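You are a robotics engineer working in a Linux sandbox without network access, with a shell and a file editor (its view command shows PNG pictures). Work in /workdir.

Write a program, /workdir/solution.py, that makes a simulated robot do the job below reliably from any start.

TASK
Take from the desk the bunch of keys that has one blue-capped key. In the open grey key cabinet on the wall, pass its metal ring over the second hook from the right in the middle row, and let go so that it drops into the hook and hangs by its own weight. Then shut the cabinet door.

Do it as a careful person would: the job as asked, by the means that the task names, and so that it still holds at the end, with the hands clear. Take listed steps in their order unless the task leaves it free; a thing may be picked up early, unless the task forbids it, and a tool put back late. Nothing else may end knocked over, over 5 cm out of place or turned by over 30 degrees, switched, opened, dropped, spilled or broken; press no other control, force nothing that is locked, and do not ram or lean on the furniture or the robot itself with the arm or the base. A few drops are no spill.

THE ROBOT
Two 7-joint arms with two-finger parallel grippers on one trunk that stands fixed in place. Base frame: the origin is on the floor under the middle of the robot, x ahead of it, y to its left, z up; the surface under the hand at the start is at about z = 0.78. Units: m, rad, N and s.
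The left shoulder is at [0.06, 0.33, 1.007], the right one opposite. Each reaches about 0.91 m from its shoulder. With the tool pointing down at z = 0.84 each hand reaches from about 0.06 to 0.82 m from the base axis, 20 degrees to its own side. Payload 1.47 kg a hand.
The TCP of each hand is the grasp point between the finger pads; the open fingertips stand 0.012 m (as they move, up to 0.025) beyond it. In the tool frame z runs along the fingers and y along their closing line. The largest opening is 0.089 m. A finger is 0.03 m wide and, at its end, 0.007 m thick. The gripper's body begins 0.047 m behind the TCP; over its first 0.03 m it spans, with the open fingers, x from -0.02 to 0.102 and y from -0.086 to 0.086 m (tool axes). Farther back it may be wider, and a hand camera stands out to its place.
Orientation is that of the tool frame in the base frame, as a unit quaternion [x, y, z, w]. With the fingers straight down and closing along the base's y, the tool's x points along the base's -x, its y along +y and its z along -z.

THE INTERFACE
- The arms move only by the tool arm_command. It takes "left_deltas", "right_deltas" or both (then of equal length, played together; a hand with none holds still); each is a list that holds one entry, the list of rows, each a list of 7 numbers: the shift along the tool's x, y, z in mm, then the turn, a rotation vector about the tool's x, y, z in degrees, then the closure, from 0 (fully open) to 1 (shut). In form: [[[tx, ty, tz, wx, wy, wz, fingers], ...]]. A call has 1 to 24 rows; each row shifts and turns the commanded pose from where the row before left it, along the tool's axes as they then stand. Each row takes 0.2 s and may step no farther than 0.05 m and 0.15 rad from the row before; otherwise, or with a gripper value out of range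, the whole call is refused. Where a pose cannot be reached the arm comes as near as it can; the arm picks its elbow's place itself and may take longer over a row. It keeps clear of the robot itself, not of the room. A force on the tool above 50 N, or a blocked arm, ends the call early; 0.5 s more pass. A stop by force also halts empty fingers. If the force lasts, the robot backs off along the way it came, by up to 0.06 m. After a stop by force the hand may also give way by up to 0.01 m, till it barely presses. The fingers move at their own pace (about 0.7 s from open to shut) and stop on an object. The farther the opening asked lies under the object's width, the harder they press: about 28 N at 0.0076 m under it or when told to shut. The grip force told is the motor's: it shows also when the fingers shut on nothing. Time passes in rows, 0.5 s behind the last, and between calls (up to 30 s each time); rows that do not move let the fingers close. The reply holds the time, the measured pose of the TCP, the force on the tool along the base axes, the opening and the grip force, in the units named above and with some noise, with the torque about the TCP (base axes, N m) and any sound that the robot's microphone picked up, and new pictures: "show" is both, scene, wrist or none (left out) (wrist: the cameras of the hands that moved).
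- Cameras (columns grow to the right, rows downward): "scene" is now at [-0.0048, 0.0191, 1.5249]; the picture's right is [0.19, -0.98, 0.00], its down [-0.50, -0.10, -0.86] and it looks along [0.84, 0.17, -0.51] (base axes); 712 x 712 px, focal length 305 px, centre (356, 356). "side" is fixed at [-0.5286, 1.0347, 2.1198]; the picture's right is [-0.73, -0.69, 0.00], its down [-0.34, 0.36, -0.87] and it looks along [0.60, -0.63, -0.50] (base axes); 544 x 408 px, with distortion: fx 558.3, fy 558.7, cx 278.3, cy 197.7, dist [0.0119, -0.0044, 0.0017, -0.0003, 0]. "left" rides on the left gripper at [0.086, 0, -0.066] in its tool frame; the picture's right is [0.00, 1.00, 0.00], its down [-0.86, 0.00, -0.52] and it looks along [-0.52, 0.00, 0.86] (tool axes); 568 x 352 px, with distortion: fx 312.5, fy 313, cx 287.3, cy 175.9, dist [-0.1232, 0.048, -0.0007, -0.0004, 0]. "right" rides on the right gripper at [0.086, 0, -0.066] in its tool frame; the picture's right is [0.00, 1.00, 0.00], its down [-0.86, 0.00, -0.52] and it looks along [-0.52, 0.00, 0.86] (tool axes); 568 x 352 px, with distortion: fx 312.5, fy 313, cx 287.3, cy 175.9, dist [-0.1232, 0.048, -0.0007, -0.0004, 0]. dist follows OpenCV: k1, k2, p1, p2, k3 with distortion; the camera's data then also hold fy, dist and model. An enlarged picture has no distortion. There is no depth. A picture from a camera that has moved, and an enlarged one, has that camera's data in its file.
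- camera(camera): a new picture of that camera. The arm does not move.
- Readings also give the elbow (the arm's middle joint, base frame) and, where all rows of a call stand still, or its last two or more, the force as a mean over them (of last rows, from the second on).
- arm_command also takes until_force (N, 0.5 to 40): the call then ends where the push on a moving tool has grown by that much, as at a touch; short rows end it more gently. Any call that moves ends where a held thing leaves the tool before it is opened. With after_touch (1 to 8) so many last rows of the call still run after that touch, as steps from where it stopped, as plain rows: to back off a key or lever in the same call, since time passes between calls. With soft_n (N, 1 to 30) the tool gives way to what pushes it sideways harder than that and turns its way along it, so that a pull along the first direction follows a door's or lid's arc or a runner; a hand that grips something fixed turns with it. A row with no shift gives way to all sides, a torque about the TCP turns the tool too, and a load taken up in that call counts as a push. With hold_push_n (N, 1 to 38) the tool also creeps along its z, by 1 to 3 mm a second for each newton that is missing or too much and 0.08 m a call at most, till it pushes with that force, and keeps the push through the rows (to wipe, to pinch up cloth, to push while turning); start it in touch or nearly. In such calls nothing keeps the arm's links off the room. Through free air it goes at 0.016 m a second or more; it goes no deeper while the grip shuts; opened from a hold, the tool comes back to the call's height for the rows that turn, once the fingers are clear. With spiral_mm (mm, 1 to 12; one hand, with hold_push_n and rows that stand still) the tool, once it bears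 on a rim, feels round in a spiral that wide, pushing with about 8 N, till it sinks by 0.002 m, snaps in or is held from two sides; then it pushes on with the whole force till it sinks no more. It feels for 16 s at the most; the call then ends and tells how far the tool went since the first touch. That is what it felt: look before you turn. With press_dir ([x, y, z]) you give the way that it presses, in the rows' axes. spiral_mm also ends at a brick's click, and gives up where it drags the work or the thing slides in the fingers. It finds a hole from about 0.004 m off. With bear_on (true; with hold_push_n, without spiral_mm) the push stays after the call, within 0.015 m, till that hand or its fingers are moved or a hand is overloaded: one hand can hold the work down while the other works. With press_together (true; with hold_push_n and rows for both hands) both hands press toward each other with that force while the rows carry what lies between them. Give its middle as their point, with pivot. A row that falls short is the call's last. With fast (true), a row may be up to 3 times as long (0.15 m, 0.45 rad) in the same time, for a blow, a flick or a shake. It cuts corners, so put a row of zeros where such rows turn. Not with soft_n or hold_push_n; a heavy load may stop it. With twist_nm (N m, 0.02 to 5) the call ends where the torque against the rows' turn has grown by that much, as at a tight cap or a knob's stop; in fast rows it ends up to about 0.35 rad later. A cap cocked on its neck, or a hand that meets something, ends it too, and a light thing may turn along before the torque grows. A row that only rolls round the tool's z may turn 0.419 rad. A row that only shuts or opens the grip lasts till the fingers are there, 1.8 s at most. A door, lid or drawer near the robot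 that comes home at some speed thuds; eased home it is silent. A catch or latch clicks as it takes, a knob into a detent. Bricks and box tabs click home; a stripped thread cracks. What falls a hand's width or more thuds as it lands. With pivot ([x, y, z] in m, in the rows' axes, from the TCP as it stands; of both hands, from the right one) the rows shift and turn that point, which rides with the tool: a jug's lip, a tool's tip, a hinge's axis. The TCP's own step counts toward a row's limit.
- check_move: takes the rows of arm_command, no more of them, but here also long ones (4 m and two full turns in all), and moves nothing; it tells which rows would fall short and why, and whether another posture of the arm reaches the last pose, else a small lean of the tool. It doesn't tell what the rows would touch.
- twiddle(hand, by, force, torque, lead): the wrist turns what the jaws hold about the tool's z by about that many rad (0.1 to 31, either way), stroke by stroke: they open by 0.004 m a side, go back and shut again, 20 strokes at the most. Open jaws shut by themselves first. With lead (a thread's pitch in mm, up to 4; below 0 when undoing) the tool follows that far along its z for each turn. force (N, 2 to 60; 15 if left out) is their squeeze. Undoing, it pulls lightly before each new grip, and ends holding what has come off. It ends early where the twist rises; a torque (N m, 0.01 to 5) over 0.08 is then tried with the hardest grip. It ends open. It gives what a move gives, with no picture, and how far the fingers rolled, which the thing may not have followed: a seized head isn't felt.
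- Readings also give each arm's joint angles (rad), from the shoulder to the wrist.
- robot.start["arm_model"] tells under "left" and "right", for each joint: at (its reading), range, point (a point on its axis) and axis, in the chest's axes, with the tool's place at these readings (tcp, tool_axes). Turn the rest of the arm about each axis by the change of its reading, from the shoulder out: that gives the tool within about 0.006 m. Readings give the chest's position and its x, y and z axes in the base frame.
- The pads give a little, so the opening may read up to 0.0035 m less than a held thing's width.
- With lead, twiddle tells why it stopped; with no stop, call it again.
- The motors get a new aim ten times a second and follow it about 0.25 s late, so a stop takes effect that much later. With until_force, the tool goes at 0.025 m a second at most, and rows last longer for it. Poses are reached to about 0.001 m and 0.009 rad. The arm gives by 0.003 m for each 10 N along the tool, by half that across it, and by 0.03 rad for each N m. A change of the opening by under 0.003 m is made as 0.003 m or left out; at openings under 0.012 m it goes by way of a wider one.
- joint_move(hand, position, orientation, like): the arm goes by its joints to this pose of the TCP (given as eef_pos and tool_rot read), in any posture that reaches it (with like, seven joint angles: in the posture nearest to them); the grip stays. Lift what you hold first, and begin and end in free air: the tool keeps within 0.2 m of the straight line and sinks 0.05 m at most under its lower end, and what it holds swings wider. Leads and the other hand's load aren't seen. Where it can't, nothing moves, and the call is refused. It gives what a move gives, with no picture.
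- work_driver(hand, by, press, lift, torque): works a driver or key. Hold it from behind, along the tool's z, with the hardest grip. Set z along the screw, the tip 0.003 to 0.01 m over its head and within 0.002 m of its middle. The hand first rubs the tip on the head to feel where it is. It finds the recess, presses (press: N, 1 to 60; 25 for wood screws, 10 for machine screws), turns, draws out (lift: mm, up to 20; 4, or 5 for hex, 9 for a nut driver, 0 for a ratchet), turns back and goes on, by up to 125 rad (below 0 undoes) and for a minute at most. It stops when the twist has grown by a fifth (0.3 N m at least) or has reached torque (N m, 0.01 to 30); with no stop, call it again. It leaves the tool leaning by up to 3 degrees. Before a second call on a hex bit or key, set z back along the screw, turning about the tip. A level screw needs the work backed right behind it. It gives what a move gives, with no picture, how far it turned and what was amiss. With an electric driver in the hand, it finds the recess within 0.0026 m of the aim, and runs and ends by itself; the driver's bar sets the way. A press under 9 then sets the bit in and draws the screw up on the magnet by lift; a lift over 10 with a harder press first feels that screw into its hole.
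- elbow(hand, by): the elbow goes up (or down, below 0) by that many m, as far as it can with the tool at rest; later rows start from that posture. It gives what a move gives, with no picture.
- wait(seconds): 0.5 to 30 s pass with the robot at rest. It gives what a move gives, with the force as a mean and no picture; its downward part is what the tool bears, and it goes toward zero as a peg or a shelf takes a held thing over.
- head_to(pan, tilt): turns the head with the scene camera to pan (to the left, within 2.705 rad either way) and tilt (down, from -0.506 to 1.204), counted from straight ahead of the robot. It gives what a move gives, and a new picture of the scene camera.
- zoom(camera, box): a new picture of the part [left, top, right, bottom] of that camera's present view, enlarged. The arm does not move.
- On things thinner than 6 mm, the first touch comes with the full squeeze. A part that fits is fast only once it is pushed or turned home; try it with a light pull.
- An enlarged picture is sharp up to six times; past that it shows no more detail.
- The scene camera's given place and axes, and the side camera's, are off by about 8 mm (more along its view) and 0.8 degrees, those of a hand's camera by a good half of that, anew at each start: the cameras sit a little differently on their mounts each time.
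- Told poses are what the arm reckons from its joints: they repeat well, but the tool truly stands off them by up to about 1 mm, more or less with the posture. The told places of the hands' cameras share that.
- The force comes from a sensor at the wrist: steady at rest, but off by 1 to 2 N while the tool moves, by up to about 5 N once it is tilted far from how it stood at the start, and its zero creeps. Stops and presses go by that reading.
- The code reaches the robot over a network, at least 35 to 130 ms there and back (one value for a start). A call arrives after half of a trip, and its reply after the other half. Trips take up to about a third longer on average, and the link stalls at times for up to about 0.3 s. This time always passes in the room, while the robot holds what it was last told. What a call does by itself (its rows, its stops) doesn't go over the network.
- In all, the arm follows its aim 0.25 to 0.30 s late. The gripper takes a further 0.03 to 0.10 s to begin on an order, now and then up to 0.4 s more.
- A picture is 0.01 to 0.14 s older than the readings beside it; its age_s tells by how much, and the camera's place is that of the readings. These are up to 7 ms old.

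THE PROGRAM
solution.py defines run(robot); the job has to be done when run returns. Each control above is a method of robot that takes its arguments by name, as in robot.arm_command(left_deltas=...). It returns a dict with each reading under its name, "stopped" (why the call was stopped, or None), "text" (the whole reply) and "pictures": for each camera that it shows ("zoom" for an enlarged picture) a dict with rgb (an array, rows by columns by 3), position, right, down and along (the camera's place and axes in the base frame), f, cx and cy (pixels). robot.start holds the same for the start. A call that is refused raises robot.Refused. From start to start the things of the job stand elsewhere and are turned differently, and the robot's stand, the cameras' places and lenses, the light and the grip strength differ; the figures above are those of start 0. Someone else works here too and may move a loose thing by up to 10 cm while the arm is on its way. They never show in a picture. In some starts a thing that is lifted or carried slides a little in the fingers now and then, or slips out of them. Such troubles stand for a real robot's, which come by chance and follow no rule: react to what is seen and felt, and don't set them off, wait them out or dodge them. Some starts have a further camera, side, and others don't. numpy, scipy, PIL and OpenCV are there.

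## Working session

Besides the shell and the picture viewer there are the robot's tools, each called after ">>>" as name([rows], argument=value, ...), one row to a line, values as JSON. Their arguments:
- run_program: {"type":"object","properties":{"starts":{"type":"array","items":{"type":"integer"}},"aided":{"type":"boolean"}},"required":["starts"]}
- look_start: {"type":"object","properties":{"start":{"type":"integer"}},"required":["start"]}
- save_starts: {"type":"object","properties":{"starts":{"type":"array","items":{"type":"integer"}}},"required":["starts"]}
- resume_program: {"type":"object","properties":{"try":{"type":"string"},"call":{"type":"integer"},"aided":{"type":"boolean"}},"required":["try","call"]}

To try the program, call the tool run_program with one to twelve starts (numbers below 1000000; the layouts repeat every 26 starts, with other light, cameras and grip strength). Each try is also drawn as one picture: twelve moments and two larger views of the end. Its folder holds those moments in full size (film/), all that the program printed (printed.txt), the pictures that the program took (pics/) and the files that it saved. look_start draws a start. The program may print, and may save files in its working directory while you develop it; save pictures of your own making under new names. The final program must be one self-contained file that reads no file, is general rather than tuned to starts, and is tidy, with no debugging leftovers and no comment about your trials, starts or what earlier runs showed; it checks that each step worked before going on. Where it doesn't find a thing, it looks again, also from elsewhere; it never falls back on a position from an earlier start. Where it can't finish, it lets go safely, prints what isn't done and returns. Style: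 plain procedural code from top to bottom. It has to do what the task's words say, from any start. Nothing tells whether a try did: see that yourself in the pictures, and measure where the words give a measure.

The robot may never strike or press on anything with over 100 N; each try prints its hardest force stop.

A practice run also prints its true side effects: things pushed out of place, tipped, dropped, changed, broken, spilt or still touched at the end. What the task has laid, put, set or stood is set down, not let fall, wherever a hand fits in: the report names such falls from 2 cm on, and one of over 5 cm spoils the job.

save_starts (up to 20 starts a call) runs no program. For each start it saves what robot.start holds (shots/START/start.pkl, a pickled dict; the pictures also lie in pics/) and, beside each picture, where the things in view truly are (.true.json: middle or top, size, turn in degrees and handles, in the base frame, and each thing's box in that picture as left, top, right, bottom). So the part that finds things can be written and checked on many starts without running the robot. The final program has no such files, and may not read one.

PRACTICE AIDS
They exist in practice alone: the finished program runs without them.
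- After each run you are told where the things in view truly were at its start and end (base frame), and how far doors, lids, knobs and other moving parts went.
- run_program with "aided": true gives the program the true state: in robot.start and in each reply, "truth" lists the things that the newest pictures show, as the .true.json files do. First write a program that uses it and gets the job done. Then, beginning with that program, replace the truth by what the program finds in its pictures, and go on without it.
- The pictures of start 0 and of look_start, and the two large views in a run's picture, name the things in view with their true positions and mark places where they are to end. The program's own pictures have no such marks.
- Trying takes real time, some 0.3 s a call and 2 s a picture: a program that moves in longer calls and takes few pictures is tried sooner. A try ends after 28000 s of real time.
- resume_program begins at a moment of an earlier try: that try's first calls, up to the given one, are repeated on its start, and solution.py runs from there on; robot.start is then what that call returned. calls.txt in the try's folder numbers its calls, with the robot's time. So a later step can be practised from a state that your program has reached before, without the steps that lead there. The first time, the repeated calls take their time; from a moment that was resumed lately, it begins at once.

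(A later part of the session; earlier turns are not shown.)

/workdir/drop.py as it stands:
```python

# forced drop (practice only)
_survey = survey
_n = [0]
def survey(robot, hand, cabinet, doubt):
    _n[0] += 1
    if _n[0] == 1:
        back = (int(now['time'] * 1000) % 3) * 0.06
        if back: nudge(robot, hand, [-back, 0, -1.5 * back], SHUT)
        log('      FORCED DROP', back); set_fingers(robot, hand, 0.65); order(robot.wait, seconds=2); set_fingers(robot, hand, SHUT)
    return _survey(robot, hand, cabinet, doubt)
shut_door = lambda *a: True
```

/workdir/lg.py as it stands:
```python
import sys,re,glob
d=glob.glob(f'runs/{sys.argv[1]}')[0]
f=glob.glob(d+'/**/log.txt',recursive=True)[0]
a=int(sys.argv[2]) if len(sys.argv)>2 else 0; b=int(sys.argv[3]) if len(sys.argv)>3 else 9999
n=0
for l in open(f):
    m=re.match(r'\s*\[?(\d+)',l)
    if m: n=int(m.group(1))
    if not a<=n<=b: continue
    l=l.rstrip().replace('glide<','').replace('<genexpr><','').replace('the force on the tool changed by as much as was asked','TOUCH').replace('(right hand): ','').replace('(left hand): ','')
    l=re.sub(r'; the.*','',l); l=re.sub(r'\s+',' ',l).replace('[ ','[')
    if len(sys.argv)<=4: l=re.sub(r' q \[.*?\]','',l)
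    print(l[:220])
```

```bash
cd /workdir; for t in 021_start0 022_start10 023_start12; do echo == $t; python3 lg.py $t 6 40 | grep -vE "KEYS [0-9.]+/0.4 [0-9.]+s$" | cut -c1-150 | head -34; done; ls runs/023_start12/pics | grep png | tr '\n' ' '
```

```text
== 021_start0
 [7] KEYS 0.57/0.4 0.5s [659.9 73.2 778.5] rot [2.4 -0.7 -135.9] ERR [12.1 -1. -1.5]
 8 93.5 travel<pick_up l [0.3195, 0.0995, 1.0502] F [-0.1, 0.1, 0.0] w 0.0148 g 0.0
 9 96.6 by_joints<swing<pick_up l [0.6412, 0.055, 0.9123] F [0.2, 0.1, 0.0] w 0.0148 g 0.1
 [10] FINGERS 0.95/0.75 0.7s [640.7 50.6 905.5] rot [-166.7 -67.6 -0. ]
 [10] KEYS 0.61/0.4 0.7s [647.6 73.3 778.1] rot [-2. -2.3 -136.1] ERR [-0.1 -0.7 -0.6]
 11 98.8 pick_up l [0.609, 0.0375, 0.895] F [0.2, 0.0, -0.2] w 0.0148 g 0.0
 12 102.1 pick_up l [0.6107, 0.0365, 0.8266] F [0.4, 0.3, -0.1] w 0.0148 g 0.0
 [13] KEYS 0.65/0.4 0.2s [647.8 73.6 779.2] rot [-2.2 -0.2 -136.9] ERR [-0. -0.3 0.3] inhand [1.4 -1.4 20.9] [-0.4 -1.7 -0.6]
 14 103.2 pinch<pick_up l [0.6097, 0.0386, 0.8175] F [-0.1, -0.1, 0.0] w 0.0148 g 0.0
 15 106.0 pinch<pick_up l [0.6105, 0.0385, 0.8056] F [0.0, -0.1, 0.5] w 0.0148 g 0.0 in row 11 TOUCH
 [16] KEYS 0.61/0.4 0.8s [648. 73.9 779.6] rot [-0.7 -0.5 -136.9] ERR [0.2 0.1 0.3] inhand [0.1 -0.3 0.5] [0.2 -0.6 -0.1]
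 17 107.5 nudge<pinch<pick_up l [0.6106, 0.0385, 0.8056] F [0.0, -0.1, 0.2] w 0.0148 g 0.0
 18 108.7 set_fingers<pinch<pick_up l [0.6106, 0.0385, 0.8056] F [0.0, -0.1, 0.2] w 0.0084 g 28.1
 19 110.9 pinch<pick_up l [0.6097, 0.0392, 0.9051] F [0.2, 0.1, -0.4] w 0.0084 g 28.6
REFUSED call it found no way there; nothing moved
 20 113.7 by_joints<swing<carry l [0.5239, -0.0024, 0.9729] F [0.8, -0.8, -1.0] w 0.0084 g 28.5
 21 115.5 by_joints<swing<carry l [0.466, -0.0297, 1.0195] F [0.1, -2.0, -1.3] w 0.0084 g 28.1
 22 121.1 by_joints<swing<carry l [0.7104, 0.0497, 1.3916] F [-0.3, -3.4, -0.9] w 0.0084 g 27.8
 [23] CAB 0.37/0.22 0.5s [868.5 47.6 1386.1] rot [0.4 0.3 -0. ] ERR [2.5 0.6 -1.9]
 [23] KEYS 0.61/0.4 0.8s [730.6 43. 1444.8] rot [-122.1 17.5 114.1] inhand [-0.1 -0.1 -0.3] [0.3 -1.5 -0.6]
 24 123.8 carry l [0.802, 0.0533, 1.3415] F [0.1, -3.7, -0.4] w 0.0084 g 28.3
 [25] CAB 0.48/0.22 0.7s [868.4 47.6 1385.5] rot [0.4 0. 0.1] ERR [2.4 0.6 -2.5]
 [25] KEYS 0.58/0.4 0.7s [821.7 46.5 1394.4] rot [-123.1 17.3 113.7] inhand [-0.7 0.5 -0.2] [-0. -0.8 -0.5]
 26 126.2 hang l [0.8252, 0.0531, 1.3378] F [-0.3, -3.6, -0.7] w 0.0084 g 27.5
 [27] CAB 0.51/0.22 0.6s [868.7 47.6 1385.6] rot [0.5 0.1 0.1] ERR [2.7 0.6 -2.4]
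 [27] KEYS 0.60/0.4 0.7s [844.8 46.9 1391. ] rot [-123.9 17.4 113.1] inhand [-0.7 0.1 0.3] [-0.1 0.1 -0.4]
 28 130.0 hang l [0.8514, 0.0528, 1.3298] F [-0.3, -3.0, -0.6] w 0.0084 g 27.6
 [29] CAB 0.38/0.22 0.6s [867.7 47.8 1385.5] rot [0.6 -0.3 -0. ] ERR [1.7 0.8 -2.5]
 [29] KEYS 0.56/0.4 0.9s [871. 47. 1382.9] rot [-123.6 17.4 113.3] inhand [-0.7 -0.4 -0. ] [0.1 -0. -0.5]
 30 133.9 nudge<ring_on_hook<hang l [0.8507, 0.0518, 1.3231] F [-0.5, -4.2, 0.5] w 0.0084 g 27.7 in row 11 TOUCH
 31 134.8 nudge<ring_on_hook<hang l [0.8514, 0.0533, 1.326] F [-0.4, -3.2, -0.8] w 0.0084 g 27.9
 32 136.0 set_fingers<hang l [0.8509, 0.053, 1.3263] F [-0.3, -3.2, -0.3] w 0.0148 g 0.0
 33 138.6 nudge<hang l [0.7892, 0.0713, 1.3208] F [-0.2, -3.8, -0.3] w 0.0148 g 0.0
 [35] KEYS 0.53/0.4 0.2s [868.5 46.1 1376.4] rot [-117.7 12.6 120.5]
== 022_start10
 [11] KEYS 0.55/0.4 0.6s [523.7 280.9 779.7] rot [1.3 -1.1 -125.5] ERR [13. 1.2 0. ]
 12 78.6 by_joints<swing<fetch r [0.3154, 0.1746, 0.9267] F [-3.6, -1.7, 0.2] w 0.0149 g 0.1
 13 80.6 fetch r [0.4436, 0.1735, 0.9263] F [-3.7, -1.8, 0.8] w 0.0149 g 0.1
 [14] FINGERS 1.17/0.75 0.4s [443. 170.3 924. ] rot [-135.4 -67.2 -54.8]
 [14] KEYS 0.63/0.4 1.8s [511.3 279.3 782. ] rot [1.9 -5.3 -125.2] ERR [0.4 -0.3 2.7]
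 15 88.6 clasp<fetch r [0.5031, 0.2674, 0.8634] F [-3.8, -1.6, 0.6] w 0.0629 g 0.1
 16 93.4 clasp<fetch r [0.5042, 0.2671, 0.8052] F [-3.9, -2.0, 1.4] w 0.0629 g 0.5 in row 21 TOUCH
 17 94.9 clasp<fetch r [0.5022, 0.2663, 0.8073] F [-3.5, -1.9, 0.4] w 0.0481 g 0.2
 18 95.9 clasp<fetch r [0.5025, 0.2648, 0.8091] F [-3.3, -1.0, 3.0] w 0.04 g 0.1
 19 96.8 clasp<fetch r [0.5028, 0.2644, 0.8107] F [-2.7, -0.7, 4.0] w 0.03 g 7.2
 20 97.8 set_fingers<clasp<fetch r [0.5023, 0.2646, 0.8117] F [-3.1, -0.8, 4.5] w 0.0275 g 27.4
 21 101.8 fetch r [0.3158, 0.1737, 0.9255] F [-3.1, -1.9, 0.4] w 0.0273 g 28.4
 22 105.2 fetch r [0.3185, -0.1562, 0.896] F [-3.4, -2.1, -0.1] w 0.0273 g 28.2
 23 106.2 fetch r [0.3183, -0.1562, 0.8865] F [-3.4, -2.5, 0.0] w 0.0 g 22.6 in row 3 the held thing left the tool
 24 107.8 set_fingers<fetch r [0.3182, -0.1563, 0.8862] F [-3.3, -2.7, -0.1] w 0.0888 g 0.2
 25 109.1 nudge<fetch r [0.318, -0.1561, 1.006] F [-3.6, -2.7, 0.0] w 0.0888 g 0.0
 26 111.7 travel<park r [0.2593, -0.4604, 1.1204] F [1.1, 0.5, -0.5] w 0.0149 g 0.0
 [28] KEYS 0.67/0.4 0.4s [318. -137.9 780.3] rot [0.4 -2.9 -157. ] ERR [3.9 -6.3 0.9]
 29 116.8 travel<pick_up r [0.3198, -0.0994, 1.0474] F [0.3, -0.2, -0.3] w 0.0149 g 0.0
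 30 121.9 by_joints<swing<pick_up r [0.2933, -0.148, 0.9155] F [0.6, 0.1, 0.0] w 0.0149 g 0.0
 [31] KEYS 0.53/0.4 1.0s [314.6 -131.2 778.3] rot [-3.2 0.4 -157.5] ERR [0.6 0.5 -0.4]
 32 123.4 pick_up r [0.2672, -0.1518, 0.8955] F [0.4, 0.0, 0.3] w 0.0149 g 0.0
 33 126.7 pick_up r [0.2658, -0.1504, 0.8268] F [0.8, 0.0, 0.1] w 0.0149 g 0.0
 35 128.0 pick_up r [0.2666, -0.1515, 0.9157] F [-0.2, 0.1, -0.1] w 0.0149 g 0.1
 36 129.1 by_joints<swing<pick_up r [0.2903, -0.1417, 0.9155] F [0.0, 0.1, 0.2] w 0.0149 g 0.1
 [37] KEYS 0.65/0.4 0.7s [334.9 -194.4 780.5] rot [-1.4 1. -157.7] ERR [1.8 0.4 1.3]
 38 131.0 by_joints<swing<pick_up r [0.3099, -0.2052, 0.9159] F [0.4, 0.0, 0.2] w 0.0149 g 0.0
 [39] KEYS 0.52/0.4 0.9s [334.8 -194.6 781.2] rot [2.3 2. -156.8] ERR [1.7 -0.2 1. ]
 40 132.6 pick_up r [0.2874, -0.2146, 0.8944] F [0.1, -0.1, -0.1] w 0.0149 g 0.0
== 023_start12
 [21] KEYS 0.40/0.4 1.1s [588.6 70. 858.3] rot [7.3 -4.1 72.1]
 30 131.0 travel<find_keys r [0.3194, -0.1, 1.0507] F [-0.1, 0.1, 0.1] w 0.0148 g 0.1
 31 133.7 by_joints<swing<find_keys r [0.3642, -0.049, 0.9802] F [-0.2, 0.2, 0.0] w 0.0148 g 0.0
 [32] FINGERS 1.13/0.75 0.4s [361.9 -46.8 976.9] rot [166.3 -0.7 67.7]
 33 145.2 by_joints<swing<find_keys r [0.5141, -0.0503, 0.9803] F [-0.3, 0.0, -0.8] w 0.0148 g 0.1
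 35 156.9 by_joints<swing<find_keys r [0.5124, -0.2502, 0.9801] F [-0.2, 0.1, 0.1] w 0.0148 g 0.0
 37 168.8 by_joints<swing<find_keys r [0.363, -0.2494, 0.9801] F [0.1, 0.1, 0.2] w 0.0148 g 0.1
 39 181.5 by_joints<swing<find_keys r [0.3645, 0.1008, 0.9796] F [-0.1, 0.1, -0.6] w 0.0148 g 0.0
046_scene.png 047_zoom.png 049_scene.png 050_zoom.png 051_scene.png 052_zoom.png 053_scene.png 054_zoom.png 055_scene.png 056_zoom.png 057_scene.png 058_zoom.png 059_scene.png 060_zoom.png 061_scene.png 062_zoom.png 063_scene.png 064_zoom.png 065_scene.png 066_zoom.png 067_scene.png 068_zoom.png 069_scene.png 070_zoom.png 071_scene.png 072_zoom.png 073_scene.png 074_zoom.png 078_right.png 081_right.png 084_right.png 087_right.png 090_right.png 
```

```bash
cd /workdir && cat main.py tail.py drop.py > solution.py && python3 -c "import ast;ast.parse(open('solution.py').read())"
```

```text
(no output)
```

>>> run_program(starts=[26,28,29,31,32,33,34,36,37,38], aided=true)

```text
start 26: the program ran to its end; ended at 139 s after 79 calls; force stops 0; side effects: none; picture: runs/024_start26/film.png
truly, at the start (base frame, m): bunch of keys middle [0.355, -0.195, 0.783], turned -29.0 degrees; middle fourth key hook top [0.866, 0.047, 1.388], turned -90.0 degrees; key cabinet door middle [0.663, 0.28, 1.38], turned to 105.0 degrees (shut 0.0, open 105.0); alarm test key middle [0.455, 0.402, 0.806], slid to -0.0 (shut 0.0, open 0.002)
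truly, at the end (base frame, m): bunch of keys middle [0.865, 0.048, 1.358], turned -66.0 degrees; middle fourth key hook top [0.866, 0.047, 1.388], turned -90.0 degrees; key cabinet door middle [0.663, 0.28, 1.38], turned to 105.0 degrees (shut 0.0, open 105.0); mug middle [0.428, -0.674, 0.896], turned -130.0 degrees; alarm test key middle [0.455, 0.402, 0.806], slid to -0.0 (shut 0.0, open 0.002); carbon monoxide alarm middle [0.475, 0.43, 0.792], turned -90.0 degrees; alarm battery flap middle [0.507, 0.43, 0.805], turned to -0.0 degrees (shut 0.0, open 110.0); new key card middle [0.47, -0.38, 0.781], turned -82.0 degrees; pen middle [0.46, 0.6, 0.785], turned -20.0 degrees; key card middle [0.44, -0.24, 0.781], turned -104.0 degrees; tea bag middle [0.44, -0.77, 0.854], turned -75.0 degrees
truly, parts that move: key cabinet door turns from 0 (shut) to 105 (open) degrees: 105 at the start, 105 to 105 on the way, 105 at the end; alarm test key slides from 0 (shut) to 2 (open) mm: -0 at the start, -0 to -0 on the way, -0 at the end; terminal C key slides from 0 (shut) to 2 (open) mm: -0 at the start, -0 to -0 on the way, -0 at the end; terminal 0 key slides from 0 (shut) to 2 (open) mm: -0 at the start, -0 to -0 on the way, -0 at the end; terminal 7 key slides from 0 (shut) to 2 (open) mm: -0 at the start, -0 to -0 on the way, -0 at the end; terminal OK key slides from 0 (shut) to 2 (open) mm: -0 at the start, -0 to -0 on the way, -0 at the end; terminal 8 key slides from 0 (shut) to 2 (open) mm: -0 at the start, -0 to -0 on the way, -0 at the end; terminal 4 key slides from 0 (shut) to 2 (open) mm: -0 at the start, -0 to -0 on the way, -0 at the end
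Done: the keys hang on their hook and the cabinet door is shut.
cal {'left': array([ 2.8, -1.9, -2. ])} calls 78 time 138.7

start 28: the program ran to its end; ended at 184 s after 94 calls; force stops 0; side effects: none; picture: runs/024_start28/film.png
truly, at the start (base frame, m): bunch of keys middle [0.261, -0.058, 0.783], turned -83.0 degrees; middle fourth key hook top [0.766, -0.053, 1.388], turned -90.0 degrees; key cabinet door middle [0.563, 0.18, 1.38], turned to 105.0 degrees (shut 0.0, open 105.0); right code wheel middle [0.713, 0.39, 1.308], turned to 0.0 degrees (shut 0.0, open 300.0); middle code wheel middle [0.713, 0.45, 1.308], turned to 0.0 degrees (shut 0.0, open 300.0); key safe door middle [0.723, 0.449, 1.283], turned to 0.0 degrees (shut 0.0, open 110.0); alarm test key middle [0.355, 0.302, 0.806], slid to -0.0 (shut 0.0, open 0.002); alarm battery flap middle [0.407, 0.33, 0.805], turned to -0.0 degrees (shut 0.0, open 110.0); left code wheel middle [0.713, 0.51, 1.308], turned to 0.0 degrees (shut 0.0, open 300.0); carbon monoxide alarm middle [0.375, 0.33, 0.792], turned -90.0 degrees; alkaline battery middle [0.399, 0.328, 0.791], turned -90.0 degrees; key card middle [0.34, -0.34, 0.781], turned -104.0 degrees
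truly, at the end (base frame, m): bunch of keys middle [0.765, -0.052, 1.358], turned -90.0 degrees; middle fourth key hook top [0.766, -0.053, 1.388], turned -90.0 degrees; key cabinet door middle [0.563, 0.18, 1.38], turned to 105.0 degrees (shut 0.0, open 105.0); pen middle [0.36, 0.5, 0.785], turned -20.0 degrees; new key card middle [0.37, -0.48, 0.781], turned -82.0 degrees; alarm test key middle [0.355, 0.302, 0.806], slid to -0.0 (shut 0.0, open 0.002); key card middle [0.34, -0.34, 0.781], turned -104.0 degrees; carbon monoxide alarm middle [0.375, 0.33, 0.792], turned -90.0 degrees; alarm battery flap middle [0.407, 0.33, 0.805], turned to -0.0 degrees (shut 0.0, open 110.0); mug middle [0.328, -0.774, 0.896], turned -130.0 degrees; erase key middle [0.516, -0.486, 0.804], slid to -0.0 (shut 0.0, open 0.002); guest registration card middle [0.37, 0.66, 0.78], turned -86.0 degrees; write key middle [0.55, -0.486, 0.804], slid to -0.0 (shut 0.0, open 0.002); kettle lid middle [0.551, -0.785, 1.065], turned to -0.0 degrees (shut 0.0, open 82.0); nights dial middle [0.615, -0.47, 0.857], turned to 0.0 degrees (shut 0.0, open 200.0)
truly, parts that move: key cabinet door turns from 0 (shut) to 105 (open) degrees: 105 at the start, 105 to 105 on the way, 105 at the end; right code wheel turns from 0 (shut) to 300 (open) degrees: 0 at the start, 0 to 0 on the way, 0 at the end; middle code wheel turns from 0 (shut) to 300 (open) degrees: 0 at the start, 0 to 0 on the way, 0 at the end; key safe door turns from 0 (shut) to 110 (open) degrees: 0 at the start, 0 to 0 on the way, 0 at the end; alarm test key slides from 0 (shut) to 2 (open) mm: -0 at the start, -0 to -0 on the way, -0 at the end; alarm battery flap turns from 0 (shut) to 110 (open) degrees: -0 at the start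, -0 to -0 on the way, -0 at the end; left code wheel turns from 0 (shut) to 300 (open) degrees: 0 at the start, 0 to 0 on the way, 0 at the end; terminal C key slides from 0 (shut) to 2 (open) mm: -0 at the start, -0 to -0 on the way, -0 at the end
Done: the keys hang on their hook and the cabinet door is shut.
cal {'right': array([-6.4, -2. , 10.5]), 'left': array([-0.6,  4.4, -1.9])} calls 92 time 183.5

start 29: the program ran to its end; ended at 149 s after 95 calls; force stops 0; side effects: none; picture: runs/024_start29/film.png
truly, at the start (base frame, m): bunch of keys middle [0.371, 0.006, 0.783], turned 103.0 degrees; middle fourth key hook top [0.816, -0.003, 1.388], turned -90.0 degrees; key cabinet door middle [0.613, 0.23, 1.38], turned to 105.0 degrees (shut 0.0, open 105.0); alarm test key middle [0.405, 0.352, 0.806], slid to -0.0 (shut 0.0, open 0.002); alarm battery flap middle [0.457, 0.38, 0.805], turned to -0.0 degrees (shut 0.0, open 110.0)
truly, at the end (base frame, m): bunch of keys middle [0.812, -0.002, 1.358], turned -155.0 degrees; middle fourth key hook top [0.816, -0.003, 1.388], turned -90.0 degrees; key cabinet door middle [0.613, 0.23, 1.38], turned to 105.0 degrees (shut 0.0, open 105.0); alarm test key middle [0.405, 0.352, 0.806], slid to -0.0 (shut 0.0, open 0.002); mug middle [0.378, -0.724, 0.896], turned -130.0 degrees; carbon monoxide alarm middle [0.425, 0.38, 0.792], turned -90.0 degrees; new key card middle [0.42, -0.43, 0.781], turned -82.0 degrees; pen middle [0.41, 0.55, 0.785], turned -20.0 degrees; alarm battery flap middle [0.457, 0.38, 0.805], turned to -0.0 degrees (shut 0.0, open 110.0); alkaline battery middle [0.449, 0.378, 0.791], turned -90.0 degrees; key card middle [0.39, -0.29, 0.781], turned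 -104.0 degrees; erase key middle [0.566, -0.436, 0.804], slid to -0.0 (shut 0.0, open 0.002); kettle lid middle [0.601, -0.735, 1.065], turned to -0.0 degrees (shut 0.0, open 82.0)
truly, parts that move: key cabinet door turns from 0 (shut) to 105 (open) degrees: 105 at the start, 105 to 105 on the way, 105 at the end; alarm test key slides from 0 (shut) to 2 (open) mm: -0 at the start, -0 to -0 on the way, -0 at the end; alarm battery flap turns from 0 (shut) to 110 (open) degrees: -0 at the start, -0 to -0 on the way, -0 at the end; terminal 0 key slides from 0 (shut) to 2 (open) mm: -0 at the start, -0 to -0 on the way, -0 at the end; terminal C key slides from 0 (shut) to 2 (open) mm: -0 at the start, -0 to -0 on the way, -0 at the end; terminal OK key slides from 0 (shut) to 2 (open) mm: -0 at the start, -0 to -0 on the way, -0 at the end; terminal 8 key slides from 0 (shut) to 2 (open) mm: -0 at the start, -0 to -0 on the way, -0 at the end; terminal 7 key slides from 0 (shut) to 2 (open) mm: -0 at the start, -0 to -0 on the way, -0 at the end
Done: the keys hang on their hook and the cabinet door is shut.
cal {'right': array([-5.2, -9.1,  6.4])} calls 94 time 148.7

start 31: the program ran to its end; ended at 132 s after 72 calls; force stops 0; side effects: none; picture: runs/024_start31/film.png
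truly, at the start (base frame, m): bunch of keys middle [0.311, -0.211, 0.783], turned 104.0 degrees; middle fourth key hook top [0.816, 0.047, 1.388], turned -90.0 degrees; key cabinet door middle [0.613, 0.28, 1.38], turned to 105.0 degrees (shut 0.0, open 105.0); alarm test key middle [0.405, 0.402, 0.806], slid to -0.0 (shut 0.0, open 0.002)
truly, at the end (base frame, m): bunch of keys middle [0.814, 0.048, 1.358], turned -64.0 degrees; middle fourth key hook top [0.816, 0.047, 1.388], turned -90.0 degrees; key cabinet door middle [0.613, 0.28, 1.38], turned to 105.0 degrees (shut 0.0, open 105.0); mug middle [0.378, -0.674, 0.896], turned -130.0 degrees; alarm test key middle [0.405, 0.402, 0.806], slid to -0.0 (shut 0.0, open 0.002); carbon monoxide alarm middle [0.425, 0.43, 0.792], turned -90.0 degrees; alarm battery flap middle [0.457, 0.43, 0.805], turned to -0.0 degrees (shut 0.0, open 110.0); alkaline battery middle [0.449, 0.428, 0.791], turned -90.0 degrees; new key card middle [0.42, -0.38, 0.781], turned -82.0 degrees; pen middle [0.41, 0.6, 0.785], turned -20.0 degrees; kettle lid middle [0.601, -0.685, 1.065], turned to -0.0 degrees (shut 0.0, open 82.0); key card middle [0.39, -0.24, 0.781], turned -104.0 degrees; tea bag middle [0.39, -0.77, 0.854], turned -75.0 degrees; kettle switch middle [0.503, -0.737, 0.888], turned to 0.0 degrees (shut 0.0, open 14.0); erase key middle [0.566, -0.386, 0.804], slid to -0.0 (shut 0.0, open 0.002)
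truly, parts that move: key cabinet door turns from 0 (shut) to 105 (open) degrees: 105 at the start, 105 to 105 on the way, 105 at the end; alarm test key slides from 0 (shut) to 2 (open) mm: -0 at the start, -0 to -0 on the way, -0 at the end; alarm battery flap turns from 0 (shut) to 110 (open) degrees: -0 at the start, -0 to -0 on the way, -0 at the end; terminal OK key slides from 0 (shut) to 2 (open) mm: -0 at the start, -0 to -0 on the way, -0 at the end; terminal 0 key slides from 0 (shut) to 2 (open) mm: -0 at the start, -0 to -0 on the way, -0 at the end; terminal C key slides from 0 (shut) to 2 (open) mm: -0 at the start, -0 to -0 on the way, -0 at the end; terminal 9 key slides from 0 (shut) to 2 (open) mm: -0 at the start, -0 to -0 on the way, -0 at the end; terminal 8 key slides from 0 (shut) to 2 (open) mm: -0 at the start, -0 to -0 on the way, -0 at the end
Done: the keys hang on their hook and the cabinet door is shut.
cal {'right': array([-0.3, -4.9, -2.6])} calls 71 time 131.4

start 32: the program ran to its end; ended at 1343 s after 850 calls; force stops 0; side effects: none; picture: runs/024_start32/film.png
truly, at the start (base frame, m): bunch of keys middle [0.369, 0.032, 0.783], turned 19.0 degrees; middle fourth key hook top [0.816, 0.047, 1.388], turned -90.0 degrees; key cabinet door middle [0.613, 0.28, 1.38], turned to 105.0 degrees (shut 0.0, open 105.0); alarm test key middle [0.405, 0.402, 0.806], slid to -0.0 (shut 0.0, open 0.002)
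truly, at the end (base frame, m): bunch of keys middle [0.584, -0.211, 0.783], turned 23.0 degrees; middle fourth key hook top [0.816, 0.047, 1.388], turned -90.0 degrees; key cabinet door middle [0.768, 0.099, 1.38], turned to -0.0 degrees (shut 0.0, open 105.0); mug middle [0.378, -0.674, 0.896], turned -130.0 degrees; alarm test key middle [0.405, 0.402, 0.806], slid to -0.0 (shut 0.0, open 0.002); carbon monoxide alarm middle [0.425, 0.43, 0.792], turned -90.0 degrees; alarm battery flap middle [0.457, 0.43, 0.805], turned to -0.0 degrees (shut 0.0, open 110.0); new key card middle [0.42, -0.38, 0.781], turned -82.0 degrees; pen middle [0.41, 0.6, 0.785], turned -20.0 degrees; kettle lid middle [0.601, -0.685, 1.065], turned to -0.0 degrees (shut 0.0, open 82.0); key card middle [0.39, -0.24, 0.781], turned -104.0 degrees; tea bag middle [0.39, -0.77, 0.854], turned -75.0 degrees; kettle switch middle [0.503, -0.737, 0.888], turned to 0.0 degrees (shut 0.0, open 14.0); erase key middle [0.566, -0.386, 0.804], slid to -0.0 (shut 0.0, open 0.002)
truly, parts that move: key cabinet door turns from 0 (shut) to 105 (open) degrees: 105 at the start, -0 to 105 on the way, -0 at the end; alarm test key slides from 0 (shut) to 2 (open) mm: -0 at the start, -0 to -0 on the way, -0 at the end; alarm battery flap turns from 0 (shut) to 110 (open) degrees: -0 at the start, -0 to -0 on the way, -0 at the end; terminal OK key slides from 0 (shut) to 2 (open) mm: -0 at the start, -0 to -0 on the way, -0 at the end; terminal 0 key slides from 0 (shut) to 2 (open) mm: -0 at the start, -0 to -0 on the way, -0 at the end; terminal C key slides from 0 (shut) to 2 (open) mm: -0 at the start, -0 to -0 on the way, -0 at the end; terminal 9 key slides from 0 (shut) to 2 (open) mm: -0 at the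 start, -0 to -0 on the way, -0 at the end; terminal 8 key slides from 0 (shut) to 2 (open) mm: -0 at the start, -0 to -0 on the way, -0 at the end
Not done: the keys do not hang on their hook, and the cabinet door was left open.
cal {'right': array([-1.9, -2.5, -4.2]), 'left': array([-8.2,  4.2, 12.5])} calls 849 time 1342.6

start 33: the program ran to its end; ended at 107 s after 66 calls; force stops 0; side effects: none; picture: runs/024_start33/film.png
truly, at the start (base frame, m): bunch of keys middle [0.298, -0.085, 0.783], turned -179.0 degrees; middle fourth key hook top [0.816, -0.103, 1.388], turned -90.0 degrees; key cabinet door middle [0.613, 0.13, 1.38], turned to 105.0 degrees (shut 0.0, open 105.0); alarm test key middle [0.405, 0.252, 0.806], slid to -0.0 (shut 0.0, open 0.002); right code wheel middle [0.763, 0.34, 1.308], turned to 0.0 degrees (shut 0.0, open 300.0); alarm battery flap middle [0.457, 0.28, 0.805], turned to -0.0 degrees (shut 0.0, open 110.0); middle code wheel middle [0.763, 0.4, 1.308], turned to 0.0 degrees (shut 0.0, open 300.0)
truly, at the end (base frame, m): bunch of keys middle [0.815, -0.102, 1.358], turned -88.0 degrees; middle fourth key hook top [0.816, -0.103, 1.388], turned -90.0 degrees; key cabinet door middle [0.613, 0.13, 1.38], turned to 105.0 degrees (shut 0.0, open 105.0); pen middle [0.41, 0.45, 0.785], turned -20.0 degrees; key card middle [0.39, -0.39, 0.781], turned -104.0 degrees; new key card middle [0.42, -0.53, 0.781], turned -82.0 degrees; alarm test key middle [0.405, 0.252, 0.806], slid to -0.0 (shut 0.0, open 0.002); guest registration card middle [0.42, 0.61, 0.78], turned -86.0 degrees; carbon monoxide alarm middle [0.425, 0.28, 0.792], turned -90.0 degrees; alarm battery flap middle [0.457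, 0.28, 0.805], turned to -0.0 degrees (shut 0.0, open 110.0); alkaline battery middle [0.449, 0.278, 0.791], turned -90.0 degrees; mug middle [0.378, -0.824, 0.896], turned -130.0 degrees; erase key middle [0.566, -0.536, 0.804], slid to -0.0 (shut 0.0, open 0.002)
truly, parts that move: key cabinet door turns from 0 (shut) to 105 (open) degrees: 105 at the start, 105 to 105 on the way, 105 at the end; alarm test key slides from 0 (shut) to 2 (open) mm: -0 at the start, -0 to -0 on the way, -0 at the end; right code wheel turns from 0 (shut) to 300 (open) degrees: 0 at the start, 0 to 0 on the way, 0 at the end; alarm battery flap turns from 0 (shut) to 110 (open) degrees: -0 at the start, -0 to -0 on the way, -0 at the end; middle code wheel turns from 0 (shut) to 300 (open) degrees: 0 at the start, 0 to 0 on the way, 0 at the end; terminal C key slides from 0 (shut) to 2 (open) mm: -0 at the start, -0 to -0 on the way, -0 at the end; terminal 0 key slides from 0 (shut) to 2 (open) mm: -0 at the start, -0 to -0 on the way, -0 at the end; terminal 7 key slides from 0 (shut) to 2 (open) mm: -0 at the start, -0 to -0 on the way, -0 at the end
Done: the keys hang on their hook and the cabinet door is shut.
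cal {'right': array([0.9, 1.1, 1.6])} calls 66 time 107.3

start 34: the program ran to its end; ended at 101 s after 62 calls; force stops 0; side effects: none; picture: runs/024_start34/film.png
truly, at the start (base frame, m): bunch of keys middle [0.343, 0.015, 0.783], turned 148.0 degrees; middle fourth key hook top [0.766, -0.053, 1.388], turned -90.0 degrees; key cabinet door middle [0.563, 0.18, 1.38], turned to 105.0 degrees (shut 0.0, open 105.0); right code wheel middle [0.713, 0.39, 1.308], turned to 0.0 degrees (shut 0.0, open 300.0); middle code wheel middle [0.713, 0.45, 1.308], turned to 0.0 degrees (shut 0.0, open 300.0); key safe door middle [0.723, 0.449, 1.283], turned to 0.0 degrees (shut 0.0, open 110.0); alarm test key middle [0.355, 0.302, 0.806], slid to -0.0 (shut 0.0, open 0.002); alarm battery flap middle [0.407, 0.33, 0.805], turned to -0.0 degrees (shut 0.0, open 110.0); left code wheel middle [0.713, 0.51, 1.308], turned to 0.0 degrees (shut 0.0, open 300.0); carbon monoxide alarm middle [0.375, 0.33, 0.792], turned -90.0 degrees; alkaline battery middle [0.399, 0.328, 0.791], turned -90.0 degrees; key card middle [0.34, -0.34, 0.781], turned -104.0 degrees
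truly, at the end (base frame, m): bunch of keys middle [0.766, -0.052, 1.357], turned -158.0 degrees; middle fourth key hook top [0.766, -0.053, 1.388], turned -90.0 degrees; key cabinet door middle [0.563, 0.18, 1.38], turned to 105.0 degrees (shut 0.0, open 105.0); pen middle [0.36, 0.5, 0.785], turned -20.0 degrees; new key card middle [0.37, -0.48, 0.781], turned -82.0 degrees; alarm test key middle [0.355, 0.302, 0.806], slid to -0.0 (shut 0.0, open 0.002); key card middle [0.34, -0.34, 0.781], turned -104.0 degrees; carbon monoxide alarm middle [0.375, 0.33, 0.792], turned -90.0 degrees; alarm battery flap middle [0.407, 0.33, 0.805], turned to -0.0 degrees (shut 0.0, open 110.0); alkaline battery middle [0.399, 0.328, 0.791], turned -90.0 degrees; mug middle [0.328, -0.774, 0.896], turned -130.0 degrees; erase key middle [0.516, -0.486, 0.804], slid to -0.0 (shut 0.0, open 0.002); guest registration card middle [0.37, 0.66, 0.78], turned -86.0 degrees; write key middle [0.55, -0.486, 0.804], slid to -0.0 (shut 0.0, open 0.002); kettle lid middle [0.551, -0.785, 1.065], turned to -0.0 degrees (shut 0.0, open 82.0); nights dial middle [0.615, -0.47, 0.857], turned to 0.0 degrees (shut 0.0, open 200.0)
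truly, parts that move: key cabinet door turns from 0 (shut) to 105 (open) degrees: 105 at the start, 105 to 105 on the way, 105 at the end; right code wheel turns from 0 (shut) to 300 (open) degrees: 0 at the start, 0 to 0 on the way, 0 at the end; middle code wheel turns from 0 (shut) to 300 (open) degrees: 0 at the start, 0 to 0 on the way, 0 at the end; key safe door turns from 0 (shut) to 110 (open) degrees: 0 at the start, 0 to 0 on the way, 0 at the end; alarm test key slides from 0 (shut) to 2 (open) mm: -0 at the start, -0 to -0 on the way, -0 at the end; alarm battery flap turns from 0 (shut) to 110 (open) degrees: -0 at the start, -0 to -0 on the way, -0 at the end; left code wheel turns from 0 (shut) to 300 (open) degrees: 0 at the start, 0 to 0 on the way, 0 at the end; terminal C key slides from 0 (shut) to 2 (open) mm: -0 at the start, -0 to -0 on the way, -0 at the end
Done: the keys hang on their hook and the cabinet door is shut.
cal {'right': array([-3.3,  3.9, 10.3])} calls 61 time 101.3

start 36: the program ran to its end; ended at 69 s after 44 calls; force stops 0; side effects: none; picture: runs/024_start36/film.png
truly, at the start (base frame, m): bunch of keys middle [0.369, -0.194, 0.783], turned 160.0 degrees; middle fourth key hook top [0.766, -0.153, 1.388], turned -90.0 degrees; key cabinet door middle [0.563, 0.08, 1.38], turned to 105.0 degrees (shut 0.0, open 105.0); middle code wheel middle [0.713, 0.35, 1.308], turned to 0.0 degrees (shut 0.0, open 300.0); right code wheel middle [0.713, 0.29, 1.308], turned to 0.0 degrees (shut 0.0, open 300.0); key safe door middle [0.723, 0.349, 1.283], turned to 0.0 degrees (shut 0.0, open 110.0); left code wheel middle [0.713, 0.41, 1.308], turned to 0.0 degrees (shut 0.0, open 300.0); terminal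 OK key middle [0.449, -0.279, 0.816], slid to -0.0 (shut 0.0, open 0.002); terminal 0 key middle [0.449, -0.25, 0.816], slid to -0.0 (shut 0.0, open 0.002); terminal 9 key middle [0.474, -0.279, 0.816], slid to -0.0 (shut 0.0, open 0.002); alarm battery flap middle [0.407, 0.23, 0.805], turned to -0.0 degrees (shut 0.0, open 110.0); alarm test key middle [0.355, 0.202, 0.806], slid to -0.0 (shut 0.0, open 0.002); terminal C key middle [0.449, -0.221, 0.816], slid to -0.0 (shut 0.0, open 0.002); terminal 8 key middle [0.474, -0.25, 0.816], slid to -0.0 (shut 0.0, open 0.002)
truly, at the end (base frame, m): bunch of keys middle [0.76, -0.164, 0.783], turned -178.0 degrees; middle fourth key hook top [0.766, -0.153, 1.388], turned -90.0 degrees; key cabinet door middle [0.563, 0.08, 1.38], turned to 105.0 degrees (shut 0.0, open 105.0); key card middle [0.34, -0.44, 0.781], turned -104.0 degrees; pen middle [0.36, 0.4, 0.785], turned -20.0 degrees; guest registration card middle [0.37, 0.56, 0.78], turned -86.0 degrees; new key card middle [0.37, -0.58, 0.781], turned -82.0 degrees; terminal OK key middle [0.449, -0.279, 0.816], slid to -0.0 (shut 0.0, open 0.002); terminal 9 key middle [0.474, -0.279, 0.816], slid to -0.0 (shut 0.0, open 0.002); carbon monoxide alarm middle [0.375, 0.23, 0.792], turned -90.0 degrees; terminal 0 key middle [0.449, -0.25, 0.816], slid to -0.0 (shut 0.0, open 0.002); alarm battery flap middle [0.407, 0.23, 0.805], turned to -0.0 degrees (shut 0.0, open 110.0); alarm test key middle [0.355, 0.202, 0.806], slid to -0.0 (shut 0.0, open 0.002); alkaline battery middle [0.399, 0.228, 0.791], turned -90.0 degrees; erase key middle [0.516, -0.586, 0.804], slid to -0.0 (shut 0.0, open 0.002); terminal 6 key middle [0.499, -0.279, 0.816], slid to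 -0.0 (shut 0.0, open 0.002)
truly, parts that move: key cabinet door turns from 0 (shut) to 105 (open) degrees: 105 at the start, 105 to 105 on the way, 105 at the end; middle code wheel turns from 0 (shut) to 300 (open) degrees: 0 at the start, 0 to 0 on the way, 0 at the end; right code wheel turns from 0 (shut) to 300 (open) degrees: 0 at the start, 0 to 0 on the way, 0 at the end; key safe door turns from 0 (shut) to 110 (open) degrees: 0 at the start, 0 to 0 on the way, 0 at the end; left code wheel turns from 0 (shut) to 300 (open) degrees: 0 at the start, 0 to 0 on the way, 0 at the end; terminal OK key slides from 0 (shut) to 2 (open) mm: -0 at the start, -0 to -0 on the way, -0 at the end; terminal 0 key slides from 0 (shut) to 2 (open) mm: -0 at the start, -0 to -0 on the way, -0 at the end; terminal 9 key slides from 0 (shut) to 2 (open) mm: -0 at the start, -0 to -0 on the way, -0 at the end
Not done: the keys do not hang on their hook, and the cabinet door was left open.
cal {'right': array([-1.7, -1.7, -1.3])} calls 44 time 68.8

start 37: the program ran to its end; ended at 657 s after 447 calls; force stops 0; side effects: none; picture: runs/024_start37/film.png
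truly, at the start (base frame, m): bunch of keys middle [0.387, -0.125, 0.783], turned 72.0 degrees; middle fourth key hook top [0.766, -0.153, 1.388], turned -90.0 degrees; key cabinet door middle [0.563, 0.08, 1.38], turned to 105.0 degrees (shut 0.0, open 105.0); middle code wheel middle [0.713, 0.35, 1.308], turned to 0.0 degrees (shut 0.0, open 300.0); right code wheel middle [0.713, 0.29, 1.308], turned to 0.0 degrees (shut 0.0, open 300.0); key safe door middle [0.723, 0.349, 1.283], turned to 0.0 degrees (shut 0.0, open 110.0); left code wheel middle [0.713, 0.41, 1.308], turned to 0.0 degrees (shut 0.0, open 300.0); terminal OK key middle [0.449, -0.279, 0.816], slid to -0.0 (shut 0.0, open 0.002); terminal 0 key middle [0.449, -0.25, 0.816], slid to -0.0 (shut 0.0, open 0.002); terminal 9 key middle [0.474, -0.279, 0.816], slid to -0.0 (shut 0.0, open 0.002); alarm battery flap middle [0.407, 0.23, 0.805], turned to -0.0 degrees (shut 0.0, open 110.0); alarm test key middle [0.355, 0.202, 0.806], slid to -0.0 (shut 0.0, open 0.002); terminal C key middle [0.449, -0.221, 0.816], slid to -0.0 (shut 0.0, open 0.002); terminal 8 key middle [0.474, -0.25, 0.816], slid to -0.0 (shut 0.0, open 0.002)
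truly, at the end (base frame, m): bunch of keys middle [0.764, -0.153, 1.357], turned 121.0 degrees; middle fourth key hook top [0.766, -0.153, 1.388], turned -90.0 degrees; key cabinet door middle [0.563, 0.08, 1.38], turned to 105.0 degrees (shut 0.0, open 105.0); key card middle [0.34, -0.44, 0.781], turned -104.0 degrees; pen middle [0.36, 0.4, 0.785], turned -20.0 degrees; guest registration card middle [0.37, 0.56, 0.78], turned -86.0 degrees; new key card middle [0.37, -0.58, 0.781], turned -82.0 degrees; terminal OK key middle [0.449, -0.279, 0.816], slid to -0.0 (shut 0.0, open 0.002); terminal 9 key middle [0.474, -0.279, 0.816], slid to -0.0 (shut 0.0, open 0.002); carbon monoxide alarm middle [0.375, 0.23, 0.792], turned -90.0 degrees; terminal 0 key middle [0.449, -0.25, 0.816], slid to -0.0 (shut 0.0, open 0.002); alarm battery flap middle [0.407, 0.23, 0.805], turned to -0.0 degrees (shut 0.0, open 110.0); alarm test key middle [0.355, 0.202, 0.806], slid to -0.0 (shut 0.0, open 0.002); alkaline battery middle [0.399, 0.228, 0.791], turned -90.0 degrees; erase key middle [0.516, -0.586, 0.804], slid to -0.0 (shut 0.0, open 0.002); terminal 6 key middle [0.499, -0.279, 0.816], slid to -0.0 (shut 0.0, open 0.002)
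truly, parts that move: key cabinet door turns from 0 (shut) to 105 (open) degrees: 105 at the start, 105 to 105 on the way, 105 at the end; middle code wheel turns from 0 (shut) to 300 (open) degrees: 0 at the start, 0 to 0 on the way, 0 at the end; right code wheel turns from 0 (shut) to 300 (open) degrees: 0 at the start, 0 to 0 on the way, 0 at the end; key safe door turns from 0 (shut) to 110 (open) degrees: 0 at the start, 0 to 0 on the way, 0 at the end; left code wheel turns from 0 (shut) to 300 (open) degrees: 0 at the start, 0 to 0 on the way, 0 at the end; terminal OK key slides from 0 (shut) to 2 (open) mm: -0 at the start, -0 to -0 on the way, -0 at the end; terminal 0 key slides from 0 (shut) to 2 (open) mm: -0 at the start, -0 to -0 on the way, -0 at the end; terminal 9 key slides from 0 (shut) to 2 (open) mm: -0 at the start, -0 to -0 on the way, -0 at the end
Done: the keys hang on their hook and the cabinet door is shut.
cal {'right': array([-2.3,  0.2,  8.1]), 'left': array([ 2.9, -2. ,  1. ])} calls 444 time 657.3

start 38: the program ran to its end; ended at 78 s after 49 calls; force stops 0; side effects: none; picture: runs/024_start38/film.png
truly, at the start (base frame, m): bunch of keys middle [0.286, 0.033, 0.783], turned -60.0 degrees; middle fourth key hook top [0.766, -0.053, 1.388], turned -90.0 degrees; key cabinet door middle [0.563, 0.18, 1.38], turned to 105.0 degrees (shut 0.0, open 105.0); right code wheel middle [0.713, 0.39, 1.308], turned to 0.0 degrees (shut 0.0, open 300.0); middle code wheel middle [0.713, 0.45, 1.308], turned to 0.0 degrees (shut 0.0, open 300.0); key safe door middle [0.723, 0.449, 1.283], turned to 0.0 degrees (shut 0.0, open 110.0); alarm test key middle [0.355, 0.302, 0.806], slid to -0.0 (shut 0.0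, open 0.002); alarm battery flap middle [0.407, 0.33, 0.805], turned to -0.0 degrees (shut 0.0, open 110.0); left code wheel middle [0.713, 0.51, 1.308], turned to 0.0 degrees (shut 0.0, open 300.0); carbon monoxide alarm middle [0.375, 0.33, 0.792], turned -90.0 degrees; alkaline battery middle [0.399, 0.328, 0.791], turned -90.0 degrees; key card middle [0.34, -0.34, 0.781], turned -104.0 degrees
truly, at the end (base frame, m): bunch of keys middle [0.796, -0.09, 0.815], turned 89.0 degrees; middle fourth key hook top [0.766, -0.053, 1.388], turned -90.0 degrees; key cabinet door middle [0.563, 0.18, 1.38], turned to 105.0 degrees (shut 0.0, open 105.0); pen middle [0.36, 0.5, 0.785], turned -20.0 degrees; new key card middle [0.37, -0.48, 0.781], turned -82.0 degrees; alarm test key middle [0.355, 0.302, 0.806], slid to -0.0 (shut 0.0, open 0.002); key card middle [0.34, -0.34, 0.781], turned -104.0 degrees; carbon monoxide alarm middle [0.375, 0.33, 0.792], turned -90.0 degrees; alarm battery flap middle [0.407, 0.33, 0.805], turned to -0.0 degrees (shut 0.0, open 110.0); alkaline battery middle [0.399, 0.328, 0.791], turned -90.0 degrees; mug middle [0.328, -0.774, 0.896], turned -130.0 degrees; erase key middle [0.516, -0.486, 0.804], slid to -0.0 (shut 0.0, open 0.002); guest registration card middle [0.37, 0.66, 0.78], turned -86.0 degrees; write key middle [0.55, -0.486, 0.804], slid to -0.0 (shut 0.0, open 0.002); kettle lid middle [0.551, -0.785, 1.065], turned to -0.0 degrees (shut 0.0, open 82.0); nights dial middle [0.615, -0.47, 0.857], turned to 0.0 degrees (shut 0.0, open 200.0)
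truly, parts that move: key cabinet door turns from 0 (shut) to 105 (open) degrees: 105 at the start, 105 to 105 on the way, 105 at the end; right code wheel turns from 0 (shut) to 300 (open) degrees: 0 at the start, 0 to 0 on the way, 0 at the end; middle code wheel turns from 0 (shut) to 300 (open) degrees: 0 at the start, 0 to 0 on the way, 0 at the end; key safe door turns from 0 (shut) to 110 (open) degrees: 0 at the start, 0 to 0 on the way, 0 at the end; alarm test key slides from 0 (shut) to 2 (open) mm: -0 at the start, -0 to -0 on the way, -0 at the end; alarm battery flap turns from 0 (shut) to 110 (open) degrees: -0 at the start, -0 to -0 on the way, -0 at the end; left code wheel turns from 0 (shut) to 300 (open) degrees: 0 at the start, 0 to 0 on the way, 0 at the end; terminal C key slides from 0 (shut) to 2 (open) mm: -0 at the start, -0 to -0 on the way, -0 at the end
Not done: the keys do not hang on their hook, and the cabinet door was left open.
cal {'right': array([ 3.9,  0.6, -4.2])} calls 48 time 77.9
```

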